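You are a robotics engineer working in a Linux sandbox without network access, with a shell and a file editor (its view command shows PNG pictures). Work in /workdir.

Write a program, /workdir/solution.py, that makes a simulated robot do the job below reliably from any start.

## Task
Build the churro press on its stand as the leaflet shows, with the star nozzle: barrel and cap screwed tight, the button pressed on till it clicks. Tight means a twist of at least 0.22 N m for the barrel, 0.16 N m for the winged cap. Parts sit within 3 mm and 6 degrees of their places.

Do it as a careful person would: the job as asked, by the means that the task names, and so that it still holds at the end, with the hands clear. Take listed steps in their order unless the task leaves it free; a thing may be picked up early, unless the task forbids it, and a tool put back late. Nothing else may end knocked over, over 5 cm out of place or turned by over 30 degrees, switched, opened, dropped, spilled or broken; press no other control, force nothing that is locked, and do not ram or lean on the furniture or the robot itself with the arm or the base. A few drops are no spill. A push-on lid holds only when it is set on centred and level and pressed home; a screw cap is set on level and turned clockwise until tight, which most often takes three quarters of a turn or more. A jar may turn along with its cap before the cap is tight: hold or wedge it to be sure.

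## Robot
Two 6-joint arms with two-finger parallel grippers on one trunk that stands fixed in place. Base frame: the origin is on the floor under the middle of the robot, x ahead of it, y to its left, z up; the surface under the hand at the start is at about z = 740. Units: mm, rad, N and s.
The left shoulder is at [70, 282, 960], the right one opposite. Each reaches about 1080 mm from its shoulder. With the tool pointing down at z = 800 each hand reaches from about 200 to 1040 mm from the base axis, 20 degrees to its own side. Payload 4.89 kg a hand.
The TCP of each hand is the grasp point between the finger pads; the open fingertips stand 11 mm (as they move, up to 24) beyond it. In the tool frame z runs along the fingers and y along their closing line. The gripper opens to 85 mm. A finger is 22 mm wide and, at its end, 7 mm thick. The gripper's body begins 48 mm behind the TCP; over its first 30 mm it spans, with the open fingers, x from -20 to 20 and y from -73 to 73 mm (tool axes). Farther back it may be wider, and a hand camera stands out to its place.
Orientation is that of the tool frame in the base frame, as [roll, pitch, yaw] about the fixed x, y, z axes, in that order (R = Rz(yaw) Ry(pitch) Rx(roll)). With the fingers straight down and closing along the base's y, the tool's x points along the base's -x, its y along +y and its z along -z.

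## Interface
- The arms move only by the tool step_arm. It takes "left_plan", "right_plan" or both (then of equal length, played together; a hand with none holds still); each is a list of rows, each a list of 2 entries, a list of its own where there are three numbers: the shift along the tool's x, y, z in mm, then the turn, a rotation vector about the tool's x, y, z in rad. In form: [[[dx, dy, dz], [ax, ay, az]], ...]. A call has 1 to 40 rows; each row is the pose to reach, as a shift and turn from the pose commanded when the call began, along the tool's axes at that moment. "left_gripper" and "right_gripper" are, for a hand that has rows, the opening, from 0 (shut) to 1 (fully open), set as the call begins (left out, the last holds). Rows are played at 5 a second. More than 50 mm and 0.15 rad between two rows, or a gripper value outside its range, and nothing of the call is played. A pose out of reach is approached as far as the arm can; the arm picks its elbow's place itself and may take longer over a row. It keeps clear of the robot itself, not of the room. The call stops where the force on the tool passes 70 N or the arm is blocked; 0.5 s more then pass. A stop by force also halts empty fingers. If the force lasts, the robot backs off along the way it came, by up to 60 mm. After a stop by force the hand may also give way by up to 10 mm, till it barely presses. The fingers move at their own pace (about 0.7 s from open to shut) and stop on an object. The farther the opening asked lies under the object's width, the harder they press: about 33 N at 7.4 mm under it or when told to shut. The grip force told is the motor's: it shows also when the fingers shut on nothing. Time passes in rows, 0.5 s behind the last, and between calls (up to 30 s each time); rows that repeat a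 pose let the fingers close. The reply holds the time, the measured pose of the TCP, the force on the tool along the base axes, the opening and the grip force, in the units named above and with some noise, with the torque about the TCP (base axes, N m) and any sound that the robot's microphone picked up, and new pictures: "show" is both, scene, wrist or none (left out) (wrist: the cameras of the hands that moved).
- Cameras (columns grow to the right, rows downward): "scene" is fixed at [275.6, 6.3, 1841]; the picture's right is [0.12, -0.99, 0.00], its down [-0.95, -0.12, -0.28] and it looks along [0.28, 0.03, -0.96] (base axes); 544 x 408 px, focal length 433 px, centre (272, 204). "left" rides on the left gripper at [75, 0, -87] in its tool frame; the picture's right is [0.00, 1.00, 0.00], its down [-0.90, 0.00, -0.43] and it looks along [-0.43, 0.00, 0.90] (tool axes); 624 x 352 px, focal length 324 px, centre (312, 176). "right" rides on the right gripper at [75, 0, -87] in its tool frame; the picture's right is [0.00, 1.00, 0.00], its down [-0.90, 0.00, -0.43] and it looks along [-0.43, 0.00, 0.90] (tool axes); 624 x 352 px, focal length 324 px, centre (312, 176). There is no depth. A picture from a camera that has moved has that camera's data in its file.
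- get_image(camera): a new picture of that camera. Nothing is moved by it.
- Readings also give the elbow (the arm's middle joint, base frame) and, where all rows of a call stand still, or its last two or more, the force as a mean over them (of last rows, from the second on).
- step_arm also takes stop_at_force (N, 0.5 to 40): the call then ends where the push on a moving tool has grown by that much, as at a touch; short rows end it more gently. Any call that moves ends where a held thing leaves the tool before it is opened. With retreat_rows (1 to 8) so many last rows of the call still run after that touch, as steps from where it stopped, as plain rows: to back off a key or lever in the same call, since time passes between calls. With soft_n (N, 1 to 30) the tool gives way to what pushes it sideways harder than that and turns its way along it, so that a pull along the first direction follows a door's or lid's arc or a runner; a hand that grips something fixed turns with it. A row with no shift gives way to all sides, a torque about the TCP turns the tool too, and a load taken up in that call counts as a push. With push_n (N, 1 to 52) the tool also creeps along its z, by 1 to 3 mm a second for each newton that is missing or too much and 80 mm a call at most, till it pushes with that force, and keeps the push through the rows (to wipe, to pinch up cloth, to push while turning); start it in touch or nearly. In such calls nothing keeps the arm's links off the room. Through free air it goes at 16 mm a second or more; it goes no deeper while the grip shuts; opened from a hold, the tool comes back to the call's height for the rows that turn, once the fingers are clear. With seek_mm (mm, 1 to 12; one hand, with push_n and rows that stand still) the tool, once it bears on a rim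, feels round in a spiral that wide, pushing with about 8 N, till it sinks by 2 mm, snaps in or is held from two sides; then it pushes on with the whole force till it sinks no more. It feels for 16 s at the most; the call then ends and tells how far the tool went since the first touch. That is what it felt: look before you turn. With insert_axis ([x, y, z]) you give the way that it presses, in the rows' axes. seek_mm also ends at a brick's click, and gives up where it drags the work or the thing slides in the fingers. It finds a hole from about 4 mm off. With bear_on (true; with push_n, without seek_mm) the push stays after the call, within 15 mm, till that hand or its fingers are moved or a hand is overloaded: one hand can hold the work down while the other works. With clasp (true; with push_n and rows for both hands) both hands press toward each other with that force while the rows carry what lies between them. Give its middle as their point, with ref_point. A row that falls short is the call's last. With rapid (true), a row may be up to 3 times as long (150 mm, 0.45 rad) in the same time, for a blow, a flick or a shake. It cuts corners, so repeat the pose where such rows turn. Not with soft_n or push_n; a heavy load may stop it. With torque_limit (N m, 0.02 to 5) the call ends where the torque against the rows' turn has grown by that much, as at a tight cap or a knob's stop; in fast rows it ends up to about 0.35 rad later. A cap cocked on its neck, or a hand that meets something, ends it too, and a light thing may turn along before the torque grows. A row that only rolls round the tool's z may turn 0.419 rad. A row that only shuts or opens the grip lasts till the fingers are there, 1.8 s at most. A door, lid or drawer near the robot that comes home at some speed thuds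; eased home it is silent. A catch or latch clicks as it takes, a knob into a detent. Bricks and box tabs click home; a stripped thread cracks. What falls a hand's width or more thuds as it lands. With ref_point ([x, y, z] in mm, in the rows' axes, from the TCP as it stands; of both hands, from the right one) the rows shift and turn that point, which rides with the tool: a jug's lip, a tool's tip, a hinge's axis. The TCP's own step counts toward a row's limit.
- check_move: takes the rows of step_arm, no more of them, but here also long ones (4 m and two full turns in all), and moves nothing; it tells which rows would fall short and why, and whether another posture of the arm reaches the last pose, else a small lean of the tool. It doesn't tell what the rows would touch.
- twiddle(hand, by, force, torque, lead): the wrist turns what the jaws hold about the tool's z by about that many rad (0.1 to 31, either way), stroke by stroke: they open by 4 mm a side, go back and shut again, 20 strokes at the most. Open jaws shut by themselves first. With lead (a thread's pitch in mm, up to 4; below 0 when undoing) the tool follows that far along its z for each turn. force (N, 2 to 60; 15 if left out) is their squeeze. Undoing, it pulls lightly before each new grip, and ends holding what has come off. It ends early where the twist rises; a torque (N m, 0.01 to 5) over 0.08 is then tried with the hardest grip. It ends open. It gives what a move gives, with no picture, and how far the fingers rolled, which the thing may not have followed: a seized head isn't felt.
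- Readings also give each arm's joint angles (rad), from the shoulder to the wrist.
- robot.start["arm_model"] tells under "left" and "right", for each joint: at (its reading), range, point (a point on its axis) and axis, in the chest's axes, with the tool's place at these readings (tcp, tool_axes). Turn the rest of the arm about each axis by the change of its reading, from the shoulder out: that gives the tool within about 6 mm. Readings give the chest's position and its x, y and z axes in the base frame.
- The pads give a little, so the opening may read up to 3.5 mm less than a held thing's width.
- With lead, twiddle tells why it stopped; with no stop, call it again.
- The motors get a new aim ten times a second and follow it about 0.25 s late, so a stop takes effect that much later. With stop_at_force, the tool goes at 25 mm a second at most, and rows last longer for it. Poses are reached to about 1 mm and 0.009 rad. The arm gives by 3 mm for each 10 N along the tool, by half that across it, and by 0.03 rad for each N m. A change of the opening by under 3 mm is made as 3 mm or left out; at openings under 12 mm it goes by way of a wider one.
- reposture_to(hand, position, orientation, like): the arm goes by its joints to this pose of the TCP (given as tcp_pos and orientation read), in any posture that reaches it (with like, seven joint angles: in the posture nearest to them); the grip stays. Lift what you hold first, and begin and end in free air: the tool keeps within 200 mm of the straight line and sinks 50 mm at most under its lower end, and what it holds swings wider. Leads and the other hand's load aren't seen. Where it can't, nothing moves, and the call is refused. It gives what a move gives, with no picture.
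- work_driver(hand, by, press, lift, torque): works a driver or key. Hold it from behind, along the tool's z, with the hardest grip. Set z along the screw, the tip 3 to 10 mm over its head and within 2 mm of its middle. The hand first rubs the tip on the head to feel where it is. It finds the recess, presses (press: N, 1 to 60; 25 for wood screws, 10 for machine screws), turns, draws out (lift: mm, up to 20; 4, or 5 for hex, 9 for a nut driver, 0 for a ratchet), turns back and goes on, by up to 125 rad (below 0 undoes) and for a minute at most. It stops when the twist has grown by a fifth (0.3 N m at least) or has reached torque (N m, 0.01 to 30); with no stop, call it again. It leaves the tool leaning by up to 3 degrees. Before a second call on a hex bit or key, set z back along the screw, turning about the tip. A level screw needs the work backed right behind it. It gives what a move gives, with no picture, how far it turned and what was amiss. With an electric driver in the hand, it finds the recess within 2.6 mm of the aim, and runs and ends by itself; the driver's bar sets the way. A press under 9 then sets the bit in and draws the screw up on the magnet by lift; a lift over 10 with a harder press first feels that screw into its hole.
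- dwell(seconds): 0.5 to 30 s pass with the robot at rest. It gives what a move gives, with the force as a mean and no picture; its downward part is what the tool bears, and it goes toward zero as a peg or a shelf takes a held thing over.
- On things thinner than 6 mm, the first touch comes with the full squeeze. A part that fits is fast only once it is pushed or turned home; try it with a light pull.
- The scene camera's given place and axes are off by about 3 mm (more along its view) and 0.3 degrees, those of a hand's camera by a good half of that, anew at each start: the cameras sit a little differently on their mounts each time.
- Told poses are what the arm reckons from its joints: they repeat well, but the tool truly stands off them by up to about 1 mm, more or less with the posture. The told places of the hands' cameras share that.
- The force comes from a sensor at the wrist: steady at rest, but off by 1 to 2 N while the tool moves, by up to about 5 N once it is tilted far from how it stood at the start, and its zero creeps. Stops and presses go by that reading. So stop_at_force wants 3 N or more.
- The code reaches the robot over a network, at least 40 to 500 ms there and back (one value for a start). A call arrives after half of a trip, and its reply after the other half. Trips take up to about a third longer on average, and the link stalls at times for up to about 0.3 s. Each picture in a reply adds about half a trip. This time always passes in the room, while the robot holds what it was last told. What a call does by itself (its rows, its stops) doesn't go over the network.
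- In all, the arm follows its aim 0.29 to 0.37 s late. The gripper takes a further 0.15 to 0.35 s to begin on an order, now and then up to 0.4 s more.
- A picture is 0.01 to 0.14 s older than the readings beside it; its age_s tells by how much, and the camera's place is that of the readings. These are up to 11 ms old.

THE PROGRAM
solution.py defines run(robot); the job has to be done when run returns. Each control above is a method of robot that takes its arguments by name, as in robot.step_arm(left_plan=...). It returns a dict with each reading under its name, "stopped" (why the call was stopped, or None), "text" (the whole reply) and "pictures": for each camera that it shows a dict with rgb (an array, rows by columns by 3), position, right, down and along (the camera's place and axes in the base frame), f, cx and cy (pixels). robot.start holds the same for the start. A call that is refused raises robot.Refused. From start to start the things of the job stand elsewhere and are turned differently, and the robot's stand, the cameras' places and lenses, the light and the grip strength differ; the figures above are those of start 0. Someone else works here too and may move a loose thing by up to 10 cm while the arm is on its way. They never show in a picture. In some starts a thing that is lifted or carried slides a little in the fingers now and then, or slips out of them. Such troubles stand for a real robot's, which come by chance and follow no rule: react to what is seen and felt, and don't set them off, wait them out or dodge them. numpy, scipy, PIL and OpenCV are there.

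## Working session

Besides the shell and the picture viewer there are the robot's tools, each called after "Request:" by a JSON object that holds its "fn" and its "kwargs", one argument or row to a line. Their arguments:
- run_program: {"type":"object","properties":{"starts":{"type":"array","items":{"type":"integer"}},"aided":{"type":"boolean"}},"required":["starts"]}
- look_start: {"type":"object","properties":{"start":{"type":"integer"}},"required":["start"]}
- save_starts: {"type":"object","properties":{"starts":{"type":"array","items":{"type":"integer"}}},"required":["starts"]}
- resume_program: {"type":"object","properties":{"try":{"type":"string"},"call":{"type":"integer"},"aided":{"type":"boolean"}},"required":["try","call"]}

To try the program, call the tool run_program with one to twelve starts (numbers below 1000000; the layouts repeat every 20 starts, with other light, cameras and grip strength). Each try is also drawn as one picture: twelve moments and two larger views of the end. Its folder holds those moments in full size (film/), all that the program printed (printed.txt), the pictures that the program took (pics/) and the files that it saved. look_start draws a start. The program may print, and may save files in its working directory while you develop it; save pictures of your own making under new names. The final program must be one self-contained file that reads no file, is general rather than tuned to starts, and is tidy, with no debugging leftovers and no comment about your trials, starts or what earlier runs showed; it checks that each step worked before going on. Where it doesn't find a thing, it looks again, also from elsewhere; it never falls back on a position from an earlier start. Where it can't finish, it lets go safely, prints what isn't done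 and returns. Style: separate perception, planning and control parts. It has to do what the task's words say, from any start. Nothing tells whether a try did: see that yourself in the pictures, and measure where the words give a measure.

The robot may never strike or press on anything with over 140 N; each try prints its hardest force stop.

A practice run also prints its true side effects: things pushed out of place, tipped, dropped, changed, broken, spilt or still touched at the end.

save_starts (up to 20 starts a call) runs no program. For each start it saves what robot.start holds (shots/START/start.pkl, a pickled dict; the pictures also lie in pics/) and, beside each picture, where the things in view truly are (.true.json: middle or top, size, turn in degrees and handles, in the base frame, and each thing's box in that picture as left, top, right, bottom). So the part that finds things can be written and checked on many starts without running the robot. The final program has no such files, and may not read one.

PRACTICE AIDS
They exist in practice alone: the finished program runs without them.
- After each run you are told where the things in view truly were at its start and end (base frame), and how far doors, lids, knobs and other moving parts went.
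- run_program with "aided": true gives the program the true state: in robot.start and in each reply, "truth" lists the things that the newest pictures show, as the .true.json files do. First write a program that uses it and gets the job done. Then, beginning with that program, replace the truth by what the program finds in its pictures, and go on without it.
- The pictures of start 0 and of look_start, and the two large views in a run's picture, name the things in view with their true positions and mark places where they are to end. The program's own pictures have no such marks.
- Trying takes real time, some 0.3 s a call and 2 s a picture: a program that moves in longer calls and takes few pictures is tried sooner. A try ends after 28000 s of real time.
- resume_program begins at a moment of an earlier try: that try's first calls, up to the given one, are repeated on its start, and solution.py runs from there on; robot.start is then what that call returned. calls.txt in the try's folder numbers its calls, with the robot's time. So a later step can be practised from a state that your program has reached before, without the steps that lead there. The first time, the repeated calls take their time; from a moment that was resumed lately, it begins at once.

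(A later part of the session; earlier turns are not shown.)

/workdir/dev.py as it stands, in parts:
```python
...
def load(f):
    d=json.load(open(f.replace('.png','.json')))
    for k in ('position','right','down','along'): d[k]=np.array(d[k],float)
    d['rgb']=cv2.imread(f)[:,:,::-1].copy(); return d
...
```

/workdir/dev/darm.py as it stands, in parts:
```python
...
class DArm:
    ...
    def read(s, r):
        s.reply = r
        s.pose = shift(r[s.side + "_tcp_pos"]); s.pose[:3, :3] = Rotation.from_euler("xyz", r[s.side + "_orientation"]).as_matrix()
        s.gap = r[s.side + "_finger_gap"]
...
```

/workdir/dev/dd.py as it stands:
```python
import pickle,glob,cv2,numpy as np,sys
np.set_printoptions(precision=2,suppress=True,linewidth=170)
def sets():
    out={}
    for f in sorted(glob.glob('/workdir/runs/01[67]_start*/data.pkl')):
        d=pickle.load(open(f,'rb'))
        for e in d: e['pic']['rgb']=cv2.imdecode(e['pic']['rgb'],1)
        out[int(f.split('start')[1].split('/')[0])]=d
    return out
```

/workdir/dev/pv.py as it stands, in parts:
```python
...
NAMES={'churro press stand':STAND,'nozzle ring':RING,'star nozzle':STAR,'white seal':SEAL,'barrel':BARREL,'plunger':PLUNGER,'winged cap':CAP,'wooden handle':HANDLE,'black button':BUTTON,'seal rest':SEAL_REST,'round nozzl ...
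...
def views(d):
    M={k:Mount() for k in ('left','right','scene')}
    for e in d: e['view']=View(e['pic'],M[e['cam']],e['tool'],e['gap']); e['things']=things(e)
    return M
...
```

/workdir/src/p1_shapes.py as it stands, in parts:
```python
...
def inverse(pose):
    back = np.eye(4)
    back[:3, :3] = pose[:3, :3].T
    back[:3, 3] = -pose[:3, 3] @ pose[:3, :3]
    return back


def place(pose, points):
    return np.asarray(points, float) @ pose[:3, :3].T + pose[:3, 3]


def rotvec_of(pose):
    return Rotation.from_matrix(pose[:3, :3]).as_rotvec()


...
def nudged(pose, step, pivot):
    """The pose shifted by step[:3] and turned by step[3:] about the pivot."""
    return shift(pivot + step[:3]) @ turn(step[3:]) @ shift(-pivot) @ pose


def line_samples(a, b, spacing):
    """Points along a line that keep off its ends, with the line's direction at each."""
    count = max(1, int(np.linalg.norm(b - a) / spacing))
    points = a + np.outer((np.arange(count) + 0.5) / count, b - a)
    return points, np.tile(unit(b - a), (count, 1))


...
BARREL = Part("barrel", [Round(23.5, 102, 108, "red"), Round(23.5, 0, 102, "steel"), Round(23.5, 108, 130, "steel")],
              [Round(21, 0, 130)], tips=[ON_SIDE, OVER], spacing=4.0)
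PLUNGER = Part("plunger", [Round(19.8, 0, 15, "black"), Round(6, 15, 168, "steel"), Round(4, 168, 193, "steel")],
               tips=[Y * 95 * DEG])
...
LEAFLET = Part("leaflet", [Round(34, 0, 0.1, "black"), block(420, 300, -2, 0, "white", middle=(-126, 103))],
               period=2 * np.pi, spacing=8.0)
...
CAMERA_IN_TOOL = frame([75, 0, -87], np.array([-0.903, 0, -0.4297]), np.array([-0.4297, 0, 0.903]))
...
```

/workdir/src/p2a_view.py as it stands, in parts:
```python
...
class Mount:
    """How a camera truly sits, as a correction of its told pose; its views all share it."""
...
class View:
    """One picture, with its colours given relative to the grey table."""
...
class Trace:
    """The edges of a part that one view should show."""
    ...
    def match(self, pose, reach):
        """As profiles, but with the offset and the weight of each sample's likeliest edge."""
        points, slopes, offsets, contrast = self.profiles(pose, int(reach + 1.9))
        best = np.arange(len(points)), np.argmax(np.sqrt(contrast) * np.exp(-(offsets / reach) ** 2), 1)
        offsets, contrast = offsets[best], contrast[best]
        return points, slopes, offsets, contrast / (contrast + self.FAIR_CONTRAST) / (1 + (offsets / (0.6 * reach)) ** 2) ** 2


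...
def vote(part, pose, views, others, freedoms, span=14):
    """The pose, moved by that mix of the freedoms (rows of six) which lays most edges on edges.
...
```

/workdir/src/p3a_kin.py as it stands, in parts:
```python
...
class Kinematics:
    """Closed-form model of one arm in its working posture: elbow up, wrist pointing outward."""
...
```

View /workdir/tmp/a.png

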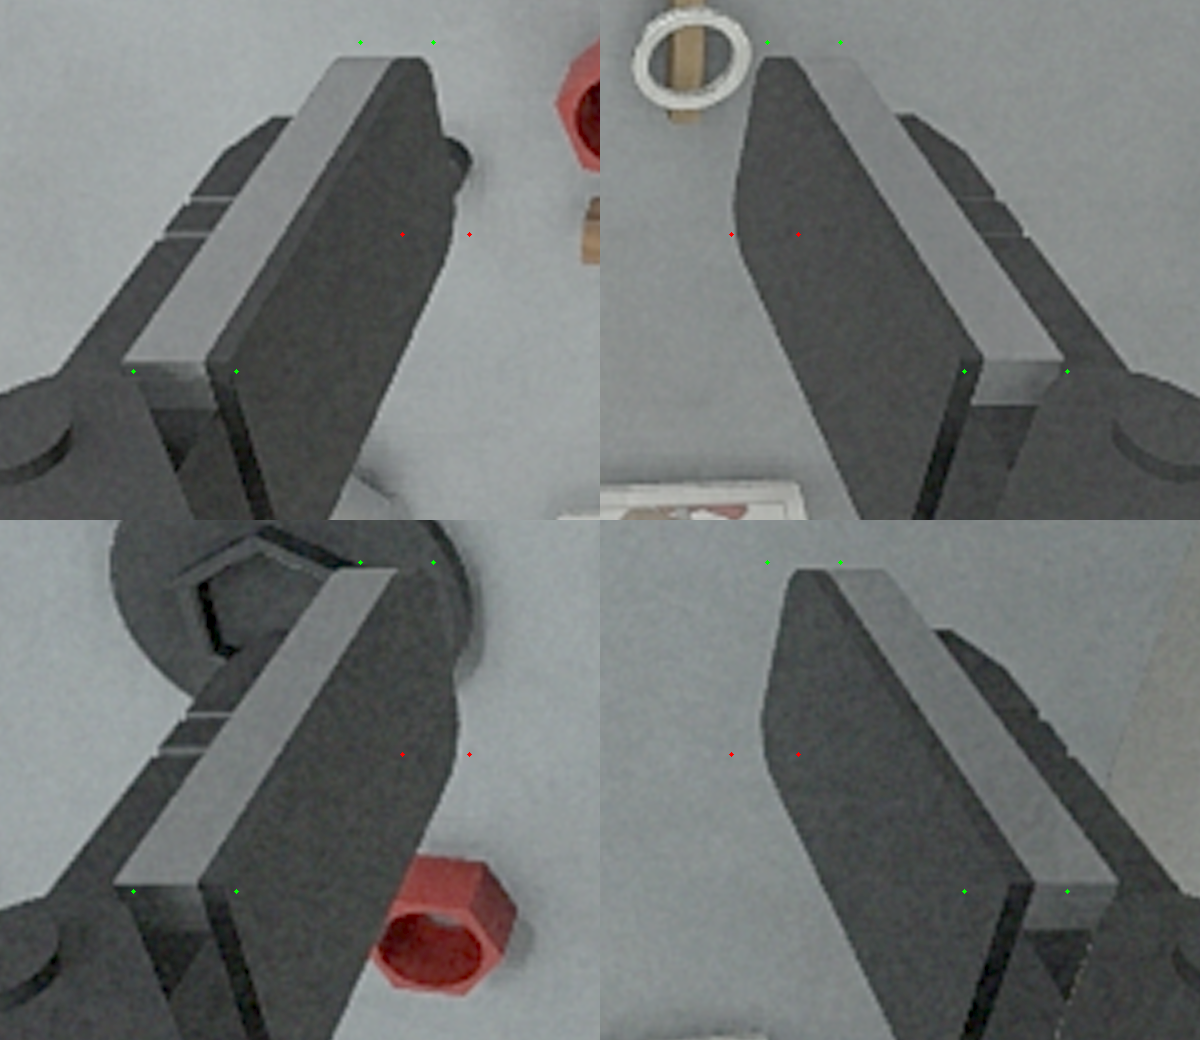

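```bash
cd /workdir && cat > dev/t3.py <<'EOF'
exec(open('/workdir/dev/pv.py').read())
import pickle
S=sets()
out=[]
for s,d in S.items():
    M=views(d)
    for cam in ('left','right'):
        es=[e for e in d if e['cam']==cam]
        cl=[e for e in es if e['tag'].startswith('close')]
        D=np.median([e['view'].told[:3,3]-(e['tool']@CAMERA_IN_TOOL)[:3,3] for e in cl],0)
        W=np.median([rotvec_of(e['view'].told@inverse(e['tool']@CAMERA_IN_TOOL)) for e in cl],0)
        for e in es: e['view'].told=nudged(e['view'].told,-np.r_[D,W],e['view'].told[:3,3])
        done=False
        for nm in ('nozzle ring','churro press stand'):
            e3=[e for e in es if e['tag']=='close '+nm]
            if len(e3)<3: continue
            part=NAMES[nm]; T=e3[0]['things'][part]
            oth=[(p,q) for p,q in e3[0]['things'].items() if p is not part and p is not LEAFLET]
            for k in range(3): T=fit(part,T,[e['view'] for e in e3],[20,20,.1,.003,.003,1],oth,reaches=(8,8,6,4,2.5,1.5,1,1,1,1),mount=M[cam])
            done=True; break
        if not done: continue
        errs=[]
        for e in cl:
            part=NAMES[e['tag'][6:]]; T=e['things'][part]
            if part in (BARREL,PLUNGER): continue
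            oth=[(p,q) for p,q in e['things'].items() if p is not part and p is not LEAFLET]
            P=fit(part,vote(part,T,[e['view']],oth,np.diag([6,6,0,0,0,0])[:2]),[e['view']],[20,20,.1,.003,.003,1],oth)
            errs.append(P[:2,3]-T[:2,3])
        c=M[cam].correction
        print(s,cam,'err',np.median(errs,0),np.std(errs,0),'mount',c[:3,3],1000*rotvec_of(c))
        out.append(dict(s=s,cam=cam,corr=c,pics=[e['pic'] for e in es],gap=es[0]['gap']))
pickle.dump(out,open('/workdir/tmp/mounts.pkl','wb'))
EOF
python3 dev/t3.py
```

```text
0 left err [ 0.64 -0.82] [0.31 0.23] mount [-0.18 -0.13  1.46] [-2.41  4.63  2.17]
0 right err [0.   0.83] [0.07 0.03] mount [-0.39 -1.27 -0.26] [-3.83 -0.65 -0.9 ]
1 left err [-0.58  0.09] [0.2  0.23] mount [-0.52  0.24 -0.12] [ 1.79 -3.44 -1.47]
1 right err [-0.22  0.39] [0.19 0.24] mount [ 0.9   0.99 -5.81] [ 0.35 -0.16 -0.4 ]
23 left err [0.18 0.31] [0.29 0.15] mount [-0.58 -0.   -0.16] [ 1.26 -1.21 -0.77]
23 right err [0.76 0.24] [0.25 0.12] mount [ 0.56 -1.32  1.8 ] [ 0.68 -1.78 -0.94]
24 left err [0.14 0.55] [0.37 0.33] mount [ 0.24 -0.07 -1.13] [0.8  2.73 1.33]
26 left err [-0.05 -0.4 ] [0.17 0.12] mount [-0.07 -1.44 -0.62] [-1.27  0.75  0.32]
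26 right err [ 0.41 -0.6 ] [0.2  0.04] mount [-0.03  0.51 -2.46] [-1.03 -2.05 -0.57]
28 left err [ 0.3  -0.34] [0.29 0.49] mount [-0.94  1.07  3.87] [-2.97  0.27  0.22]
28 right err [ 0.88 -0.03] [0.43 0.24] mount [ 0.99  3.13 -1.91] [-2.08 -1.48 -1.  ]
29 left err [-0.01 -0.38] [0.23 0.34] mount [-0.39 -1.46 -5.62] [-3.79  1.01  0.54]
31 left err [0.37 0.68] [0.43 0.29] mount [ 0.93  0.24 -0.07] [-1.67  0.43 -0.03]
32 left err [-0.37  0.36] [0.25 0.29] mount [ 0.04 -0.79  3.1 ] [-0.81  1.09  0.94]
32 right err [0.13 0.06] [0.17 0.09] mount [ 0.2   0.53 -2.36] [-3.52 -0.13  0.6 ]
33 left err [-0.1  -1.15] [0.13 0.46] mount [-0.86 -1.16 -0.4 ] [ 0.01 -0.97 -0.56]
34 right err [-0.85  0.65] [0.25 0.27] mount [-1.32 -0.49  1.43] [-1.92  0.43  0.95]
36 left err [0.26 0.79] [0.44 0.23] mount [ 0.38 -0.92  1.66] [-2.89 -1.15 -0.64]
36 right err [0.4  0.38] [0.15 0.24] mount [ 2.   -0.67 -1.77] [-0.69 -2.   -1.35]
37 left err [-0.42  0.21] [0.2  0.22] mount [-0.33 -0.78  1.45] [-0.04 -2.42 -1.18]
37 right err [-0.27 -0.08] [0.12 0.28] mount [-1.   -0.99  0.17] [-1.18  1.47  1.66]
39 left err [-0.05 -0.23] [0.31 0.32] mount [-0.82 -0.61  0.3 ] [1.28 0.97 0.66]
39 right err [0.03 0.48] [0.32 0.19] mount [-0.11  0.06 -0.54] [ 0.68  0.72 -0.01]
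```

```bash
cd /workdir && cat > dev/t4.py <<'EOF'
exec(open('/workdir/dev/pv.py').read())
import pickle
from scipy.optimize import minimize
MS=pickle.load(open('/workdir/tmp/mounts.pkl','rb'))
class Marks:
    def __init__(s,lines):
        pd=[line_samples(np.array(a,float)*[1,side,1],np.array(b,float)*[1,side,1],1.0) for a,b in lines for side in (-1,1)]
        s.points,s.directions=(np.vstack(x) for x in zip(*pd)); s.middle=np.zeros(3); s.radius=0
        s.ids=np.concatenate([[k//2]*len(p[0]) for k,p in enumerate(pd)])
    def edges_from(s,eye): return s.points,s.directions
    def hides(s,p,eye): return np.zeros(len(p),bool)
def lines(g):
    yo,yi,zr,zt,yf,xn=g
    return [((xn,yo,zr+1),(xn,yo,zt-1)),((xn,yi,zr+1),(xn,yi,zt-1)),((xn,yi+.5,zr),(xn,yo-.5,zr)),((xn,yi+.5,zt),(xn,yo-.5,zt)),((-11,yf,zr+3),(-11,yf,zt-4))]
for m in MS:
    m['mount']=Mount(); m['mount'].correction=m['corr'].copy(); m['views']=[]
    for p in m['pics'][:4]:
        v=View(p,m['mount']); v.told=CAMERA_IN_TOOL; m['views'].append(v)
g=np.array([50.3,44.0,-26,8.5,42.5,11])
for it in range(6):
    mk=Marks(lines(g)); A=[];b=[];W=[];R=[[] for _ in range(5)]
    for m in MS:
        for v in m['views']:
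            t=Trace(mk,np.eye(4),v,()); assert len(t.points)==len(mk.points)
            pts,sl,off,w=t.match(np.eye(4),3 if it<3 else 1.5)
            rows=np.zeros((len(pts),5))
            for k in range(5):
                i=mk.ids==k
                rows[i,k]=sl[i,2] if k in (2,3) else sl[i,1]*np.sign(pts[i,1])
                R[k].append(w[i].mean())
            A.append(rows);b.append(off);W.append(w)
    A=np.vstack(A);b=np.concatenate(b);W=np.concatenate(W)
    g[:5]+=np.linalg.solve(A.T@(A*W[:,None]),A.T@(b*W)); print(g,[np.mean(r).round(2) for r in R])
mk=Marks(lines(g)); E=[]
for m in MS:
    m['mount'].correction=np.eye(4)
    P=vote(mk,np.eye(4),m['views'],(),np.hstack([4*CAMERA_IN_TOOL[:3,:3].T*[[1],[1],[2]],np.zeros((3,3))]),span=18)
    m['mount'].correction=inverse(CAMERA_IN_TOOL)@inverse(P)@CAMERA_IN_TOOL
    fit(mk,np.eye(4),m['views'],[1e-3]*3+[1e-5]*3,reaches=(3,2,2,1.5,1,1,1,1),mount=m['mount'])
    c=m['mount'].correction
    d=CAMERA_IN_TOOL@c@inverse(m['corr'])@inverse(CAMERA_IN_TOOL)
    q=place(d,[0,0,50])-[0,0,50]; E.append(np.r_[q,1000*rotvec_of(d)])
    print(m['s'],m['cam'],c[:3,3],1000*rotvec_of(c),'diff at 50',E[-1],np.mean([Trace(mk,np.eye(4),v,()).match(np.eye(4),1)[3].mean() for v in m['views']]).round(2))
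print(np.mean(E,0),np.std(E,0))
EOF
python3 dev/t4.py
```

```text
Traceback (most recent call last):
  File "/workdir/dev/t4.py", line 24, in <module>
    t=Trace(mk,np.eye(4),v,()); assert len(t.points)==len(mk.points)
                                       ^^^^^^^^^^^^^^^^^^^^^^^^^^^^^
AssertionError
```

```bash
cd /workdir && sed -i 's/(-11,yf,zr+3)/(-11,yf,zr+12)/' dev/t4.py && python3 dev/t4.py
```

```text
[ 49.52  44.24 -26.12   8.02  42.75  11.  ] [np.float64(0.12), np.float64(0.6), np.float64(0.39), np.float64(0.35), np.float64(0.6)]
[ 49.43  44.27 -26.17   7.9   42.79  11.  ] [np.float64(0.71), np.float64(0.81), np.float64(0.51), np.float64(0.54), np.float64(0.8)]
[ 49.42  44.28 -26.19   7.86  42.8   11.  ] [np.float64(0.75), np.float64(0.82), np.float64(0.51), np.float64(0.55), np.float64(0.81)]
[ 49.42  44.29 -26.19   7.86  42.81  11.  ] [np.float64(0.64), np.float64(0.73), np.float64(0.37), np.float64(0.42), np.float64(0.7)]
[ 49.42  44.29 -26.19   7.87  42.81  11.  ] [np.float64(0.64), np.float64(0.74), np.float64(0.37), np.float64(0.42), np.float64(0.7)]
[ 49.42  44.29 -26.19   7.87  42.81  11.  ] [np.float64(0.64), np.float64(0.74), np.float64(0.37), np.float64(0.41), np.float64(0.7)]
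0 left [ 0.04 -1.35  3.8 ] [-1.17  3.64  0.32] diff at 50 [ 0.26  0.08  2.74  1.69  1.24 -1.24] 0.75
0 right [-0.39 -0.88 -0.5 ] [-1.62 -0.21 -2.15] diff at 50 [ 0.06  0.07 -0.21  0.15  2.21 -1.32] 0.85
1 left [-0.66 -1.9   3.72] [ 0.62 -2.52  0.97] diff at 50 [ 0.11 -0.02  4.31 -1.87 -1.17  1.8 ] 0.71
1 right [ 0.8   1.04 -5.96] [ 0.94  0.1  -1.75] diff at 50 [ 0.09 -0.04 -0.1   0.34  0.59 -1.33] 0.84
23 left [-0.67  0.01  0.14] [ 2.04 -0.88  0.03] diff at 50 [-0.04 -0.05  0.34 -0.64  0.78  0.58] 0.83
23 right [ 0.5  -0.95  1.27] [ 1.35 -1.85 -0.74] diff at 50 [-0.02 -0.07 -0.58 -0.03  0.67  0.21] 0.84
24 left [ 0.29 -1.77  2.45] [ 1.19  2.06 -1.1 ] diff at 50 [ 0.05 -0.03  4.01  1.65  0.39 -1.91] 0.66
26 left [ 0.06 -1.42 -0.05] [0.38 0.22 0.85] diff at 50 [-0.04  0.04  0.64  0.25  1.65  0.71] 0.67
26 right [-0.3   0.21 -1.86] [-0.16 -0.64 -2.6 ] diff at 50 [ 0.13 -0.03  0.74 -0.4   0.88 -2.43] 0.84
28 left [-1.07  1.25  3.81] [-1.46  0.94 -0.11] diff at 50 [ 0.06 -0.03 -0.02 -0.47  1.51 -0.59] 0.85
28 right [1.03 0.59 0.94] [-0.85 -1.51  0.33] diff at 50 [ 1.23  0.02  3.77 -0.54  1.22  1.22] 0.75
29 left [-0.3  -1.37 -5.93] [-2.49  0.47  0.64] diff at 50 [ 0.22  0.01 -0.2   0.45  1.3   0.32] 0.86
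31 left [0.84 0.57 0.32] [0.71 1.1  0.33] diff at 50 [-0.15  0.01  0.4  -0.76  2.38  0.03] 0.7
32 left [ 0.27 -0.89  3.06] [-0.66  1.1   1.69] diff at 50 [ 0.11  0.23  0.02 -0.33  0.15  0.67] 0.84
32 right [ 0.13  0.94 -2.83] [-1.32  0.41 -0.97] diff at 50 [ 0.13  0.03 -0.42  0.19  2.2  -1.65] 0.86
33 left [-0.92 -1.32  0.02] [ 0.58 -0.65 -2.44] diff at 50 [ 0.04  0.01  0.51  0.52  0.57 -1.83] 0.85
34 right [-1.12 -0.95  2.94] [ 0.18 -0.15  0.97] diff at 50 [0.04 0.1  1.73 0.52 2.1  0.26] 0.74
36 left [ 0.27 -0.68  1.79] [-0.74 -0.51 -2.34] diff at 50 [ 0.02  0.01  0.19  0.16  2.15 -1.81] 0.78
36 right [ 2.06 -3.91  5.04] [-0.08 -1.67  1.04] diff at 50 [ 0.07  0.09  7.6  -1.33  0.61  2.03] 0.69
37 left [-0.26 -3.96  8.13] [ 0.22 -2.23  0.72] diff at 50 [ 0.03  0.08  7.43 -0.99  0.26  1.64] 0.67
37 right [-1.3  -0.87  0.06] [ 0.15  2.76 -0.25] diff at 50 [ 0.11 -0.08 -0.03 -0.35  1.33 -2.28] 0.84
39 left [-0.97 -0.57  0.31] [ 2.15  1.68 -1.32] diff at 50 [ 0.07 -0.02  0.07  0.21  0.87 -2.09] 0.85
39 right [ 0.17  0.28 -0.79] [ 2.62 -0.42  1.63] diff at 50 [ 0.17  0.08 -0.16  0.33  1.94  1.97] 0.76
[ 0.12  0.02  1.43 -0.05  1.12 -0.31] [0.25 0.07 2.36 0.8  0.83 1.45]
```

```bash
cd /workdir && python3 - <<'EOF'
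import re
s=open('dev/t4.py').read()
s=s.replace("np.array(b,float)*[1,side,1],1.0)","np.array(b,float)*[1,side,1],np.linalg.norm(np.subtract(a,b))/16.5)")
s=s[:s.index("    P=vote(mk")]+'''    for rep in range(2):
        P=vote(mk,np.eye(4),m['views'],(),np.diag([4,4,8,0,0,0])[:3],span=24)
        m['mount'].correction=inverse(CAMERA_IN_TOOL)@inverse(P)@CAMERA_IN_TOOL@m['mount'].correction
    fit(mk,np.eye(4),m['views'],[1e-3]*3+[1e-5]*3,reaches=(3,2,2,1.5,1,1,1,1),mount=m['mount'])
'''+s[s.index("    c=m['mount'].correction\n"):]
open('dev/t4.py','w').write(s)
EOF
time python3 dev/t4.py
```

```text
[ 49.53  44.24 -26.11   8.03  42.75  11.  ] [np.float64(0.12), np.float64(0.6), np.float64(0.4), np.float64(0.34), np.float64(0.61)]
[ 49.43  44.27 -26.17   7.9   42.79  11.  ] [np.float64(0.71), np.float64(0.82), np.float64(0.5), np.float64(0.53), np.float64(0.8)]
[ 49.42  44.28 -26.19   7.85  42.8   11.  ] [np.float64(0.75), np.float64(0.82), np.float64(0.51), np.float64(0.54), np.float64(0.81)]
[ 49.42  44.29 -26.19   7.86  42.81  11.  ] [np.float64(0.65), np.float64(0.73), np.float64(0.36), np.float64(0.41), np.float64(0.7)]
[ 49.42  44.29 -26.19   7.86  42.81  11.  ] [np.float64(0.65), np.float64(0.74), np.float64(0.36), np.float64(0.41), np.float64(0.7)]
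[ 49.42  44.29 -26.19   7.86  42.81  11.  ] [np.float64(0.65), np.float64(0.74), np.float64(0.36), np.float64(0.41), np.float64(0.7)]
0 left [-0.    0.18  0.56] [-1.24  3.8  -0.17] diff at 50 [ 0.25  0.07 -0.84  1.76  1.16 -1.76] 0.81
0 right [-0.35 -1.03 -0.48] [-3.24 -0.61 -2.14] diff at 50 [-0.04  0.06 -0.23  0.5   0.59 -1.13] 0.8
1 left [-0.69 -0.42  0.61] [ 0.56 -2.23  1.11] diff at 50 [ 0.1  -0.    0.87 -2.2  -1.23  1.8 ] 0.8
1 right [ 0.8   1.   -5.97] [ 0.52  0.04 -1.88] diff at 50 [ 0.07 -0.05 -0.11  0.45  0.18 -1.42] 0.8
23 left [-0.71 -0.02  0.14] [ 1.79 -0.65 -0.07] diff at 50 [-0.05 -0.05  0.33 -0.81  0.52  0.39] 0.8
23 right [ 0.52 -1.1   1.29] [-0.27 -2.03 -0.74] diff at 50 [-0.12 -0.08 -0.61  0.14 -0.95  0.29] 0.79
24 left [ 0.21 -0.35 -0.75] [ 0.03  2.57 -1.59] diff at 50 [-0.02 -0.03  0.43  1.4  -0.77 -2.57] 0.7
26 left [-0.03 -1.53 -0.  ] [-0.84  0.93  0.73] diff at 50 [-0.14  0.07  0.64 -0.34  0.42  0.3 ] 0.66
26 right [-0.26  0.16 -1.87] [-0.66 -0.95 -2.64] diff at 50 [ 0.1  -0.04  0.73 -0.11  0.38 -2.34] 0.79
28 left [-1.11  1.22  3.81] [-1.74  1.29 -0.17] diff at 50 [ 0.04 -0.02 -0.02 -0.76  1.24 -0.79] 0.83
28 right [ 0.98  2.14 -2.44] [-1.51 -1.18  0.33] diff at 50 [ 1.19  0.04  0.01 -0.84  0.57  1.07] 0.84
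29 left [-0.32 -1.48 -5.91] [-3.57  0.67  0.59] diff at 50 [ 0.15  0.02 -0.22  0.29  0.22  0.19] 0.84
31 left [0.81 0.47 0.34] [-0.39  1.44  0.44] diff at 50 [-0.23  0.03  0.39 -1.1   1.27 -0.01] 0.67
32 left [ 0.25 -1.05  3.09] [-2.46  1.29  1.65] diff at 50 [ 0.    0.23 -0.   -0.48 -1.65  0.55] 0.82
32 right [ 0.09  0.83 -2.82] [-2.51  0.71 -1.06] diff at 50 [ 0.06  0.04 -0.44 -0.04  1.01 -1.86] 0.82
33 left [-0.97 -1.38  0.03] [-0.07 -0.32 -2.64] diff at 50 [-0.    0.02  0.5   0.31 -0.07 -2.16] 0.84
34 right [-1.18 -1.11  2.99] [-1.73  0.34  0.94] diff at 50 [-0.1   0.12  1.71  0.1   0.19  0.03] 0.71
36 left [ 0.21 -0.79  1.82] [-1.98 -0.13 -2.61] diff at 50 [-0.07  0.01  0.18 -0.07  0.91 -2.22] 0.76
36 right [ 2.16 -0.66 -1.94] [-1.06 -1.77  2.65] diff at 50 [ 0.01  0.15 -0.17 -1.93 -0.38  3.52] 0.83
37 left [-0.11 -0.84  1.41] [-0.68 -3.3   1.26] diff at 50 [-0.02  0.05 -0.04 -0.26 -0.65  2.58] 0.85
37 right [-1.26 -0.98  0.09] [-1.02  2.45 -0.21] diff at 50 [ 0.03 -0.09 -0.04 -0.08  0.16 -2.11] 0.82
39 left [-0.94 -0.58  0.3 ] [ 2.05  1.46 -1.28] diff at 50 [ 0.07 -0.02  0.06  0.39  0.77 -1.96] 0.84
39 right [ 0.13  0.26 -0.78] [ 2.36 -0.12  1.55] diff at 50 [ 0.14  0.09 -0.16  0.09  1.68  1.77] 0.73
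[ 0.06  0.03  0.13 -0.16  0.24 -0.34] [0.26 0.07 0.53 0.87 0.84 1.68]
real	0m9.218s
user	0m11.142s
sys	0m1.570s
```

```bash
cd /workdir && cat > dev/t5.py <<'EOF'
exec(open('/workdir/dev/pv.py').read())
exec(open('/workdir/src/p3a_kin.py').read())
import pickle,json
for s in range(20):
    st=pickle.load(open(f'shots/{s}/start.pkl','rb'))
    T={}
    for f in glob.glob(f'shots/{s}/**/*.true.json',recursive=True):
        j=json.load(open(f))
        for t in (j if isinstance(j,list) else j['things']): T[t['name']]=t
    K=[Kinematics(st['arm_model'][k],np.array(st['chest position'])) for k in ('left','right')]
    if s==0: print(vars(K[0]), list(T.values())[0])
    def d(n):
        if n not in T: return '  ?'
        c=np.array(T[n]['centre'])[:2]; ds=[np.linalg.norm(c-k.base[:2]) for k in K]
        return '%s%3.0f'%('LR'[np.argmin(ds)],min(ds))
    c=np.array(T['churro press stand']['centre'])
    near=sorted((np.hypot(*(np.array(t['centre'])-c)[:2]).round(),n[:8]) for n,t in T.items())[1:3]
    print(s,c[:2],' '.join(n.split()[-1][:4]+d(n) for n in list(NAMES)[:9]),[f'{n}{a:.0f}' for a,n in near],T.get('leaflet',{}).get('centre'),T.get('leaflet',{}).get('yaw'))
EOF
python3 dev/t5.py
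```

```text
{'base': array([ 60. , 419.9, 960. ]), 'upper': np.float64(425.0222273163516), 'fore': np.float64(392.0460593147179), 'side_offset': np.float64(-134.13222), 'wrist_offset': np.float64(99.95647), 'tool_length': np.float64(241.99235999999993)} {'name': 'churro press stand', 'centre': [457.0, 86.0, 753.0], 'size': [140.0, 140.0, 26.0], 'yaw': -74.0, 'tilt': 0, 'foot_top_z': [740.0, 766.0], 'box': [0, 0, 139, 104]}
0 [457.  86.] stanL519 ringL617 nozzL755 sealL534 barrR841 plunR748 capR571 handL681 buttL693 ['nozzle r171', 'black bu198'] None None
1 [507. 128.] stanL534 ringR726 nozzL684 sealL557 barrR564 plunR442 capR540 handR473 buttR686 ['star noz163', 'black bu168'] [947.0, 365.0, 873.0] -79.0
2 [491. 169.] stanL499 ringL750 nozzL636 sealL529 barrR521 plunR777 capR694 handR555 buttR460 ['star noz177', 'round no228'] [950.0, 331.0, 873.0] -88.0
3 [700.  70.] stanL729 ringL774 nozzL541 sealL463 barrR622 plunR618 capR697 handR891 buttR538 ['winged c163', 'nozzle r170'] None None
4 [834.  42.] stanL861 ringL509 nozzL619 sealL620 barrR556 plunL656 capL627 handR704 buttL500 ['plunger205', 'wooden h259'] [930.0, 418.0, 873.0] -82.0
5 [650.  19.] stanL713 ringL581 nozzL464 sealL578 barrR554 plunR607 capR824 handR442 buttR513 ['nozzle r159', 'plunger170'] [1010.0, 257.0, 873.0] -93.0
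6 [725. 102.] stanL737 ringL554 nozzL465 sealL568 barrR714 plunR702 capL916 handR890 buttR662 ['plunger152', 'winged c180'] [989.0, 431.0, 873.0] -92.0
7 [698. 120.] stanL705 ringL346 nozzL546 sealL489 barrR398 plunR642 capR748 handL566 buttR549 ['star noz170', 'wooden h186'] None None
8 [613.   5.] stanL691 ringL824 nozzL608 sealL645 barrR478 plunR721 capR712 handR490 buttR603 ['star noz156', 'nozzle r180'] None None
9 [849. -36.] stanR877 ringL549 nozzL468 sealL568 barrL761 plunR693 capR517 handR518 buttR729 ['black bu160', 'barrel178'] None None
10 [563.  27.] stanL638 ringL716 nozzR810 sealL535 barrR617 plunR813 capR673 handR504 buttR462 ['seal res163', 'white se163'] None None
11 [897.  11.] stanL931 ringL717 nozzL672 sealL553 barrL618 plunL762 capR705 handR527 buttR815 ['plunger172', 'black bu188'] [955.0, 365.0, 873.0] -95.0
12 [691.  11.] stanL752 ringL539 nozzL434 sealL578 barrL932 plunR692 capR902 handR596 buttR512 ['wooden h173', 'plunger178'] None None
13 [789. 124.] stanL787 ringL718 nozzL507 sealL529 barrL978 plunR628 capR800 handR761 buttR891 ['round no137', 'winged c182'] None None
14 [841.  41.] stanL868 ringR668 nozzL520 sealL607 barrR615 plunR942 capR787 handL628 buttR594 ['round no139', 'square n164'] [1073.0, 235.0, 873.0] -85.0
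15 [555.  68.] stanL607 ringL455 nozzL779 sealL486 barrR470 plunR800 capL709 handR736 buttR388 ['winged c139', 'nozzle r183'] None None
16 [638.  78.] stanL672 ringL628 nozzL818 sealL663 barrR636 plunL897 capR926 handR591 buttR816 ['nozzle r152', 'star noz183'] None None
17 [669. -57.] stanR709 ringL465 nozzL588 sealL565 barrR611 plunR377 capR531 handR569 buttR805 ['winged c178', 'star noz218'] [912.0, 322.0, 873.0] -85.0
18 [598. -16.] stanR673 ringL632 nozzL709 sealL598 barrR599 plunR552 capL820 handR894 buttR646 ['black bu147', 'plunger189'] None None
19 [673. 108.] stanL688 ringL568 nozzL730 sealL551 barrR723 plunL929 capL575 handR863 buttR720 ['round no159', 'nozzle r176'] None None
```

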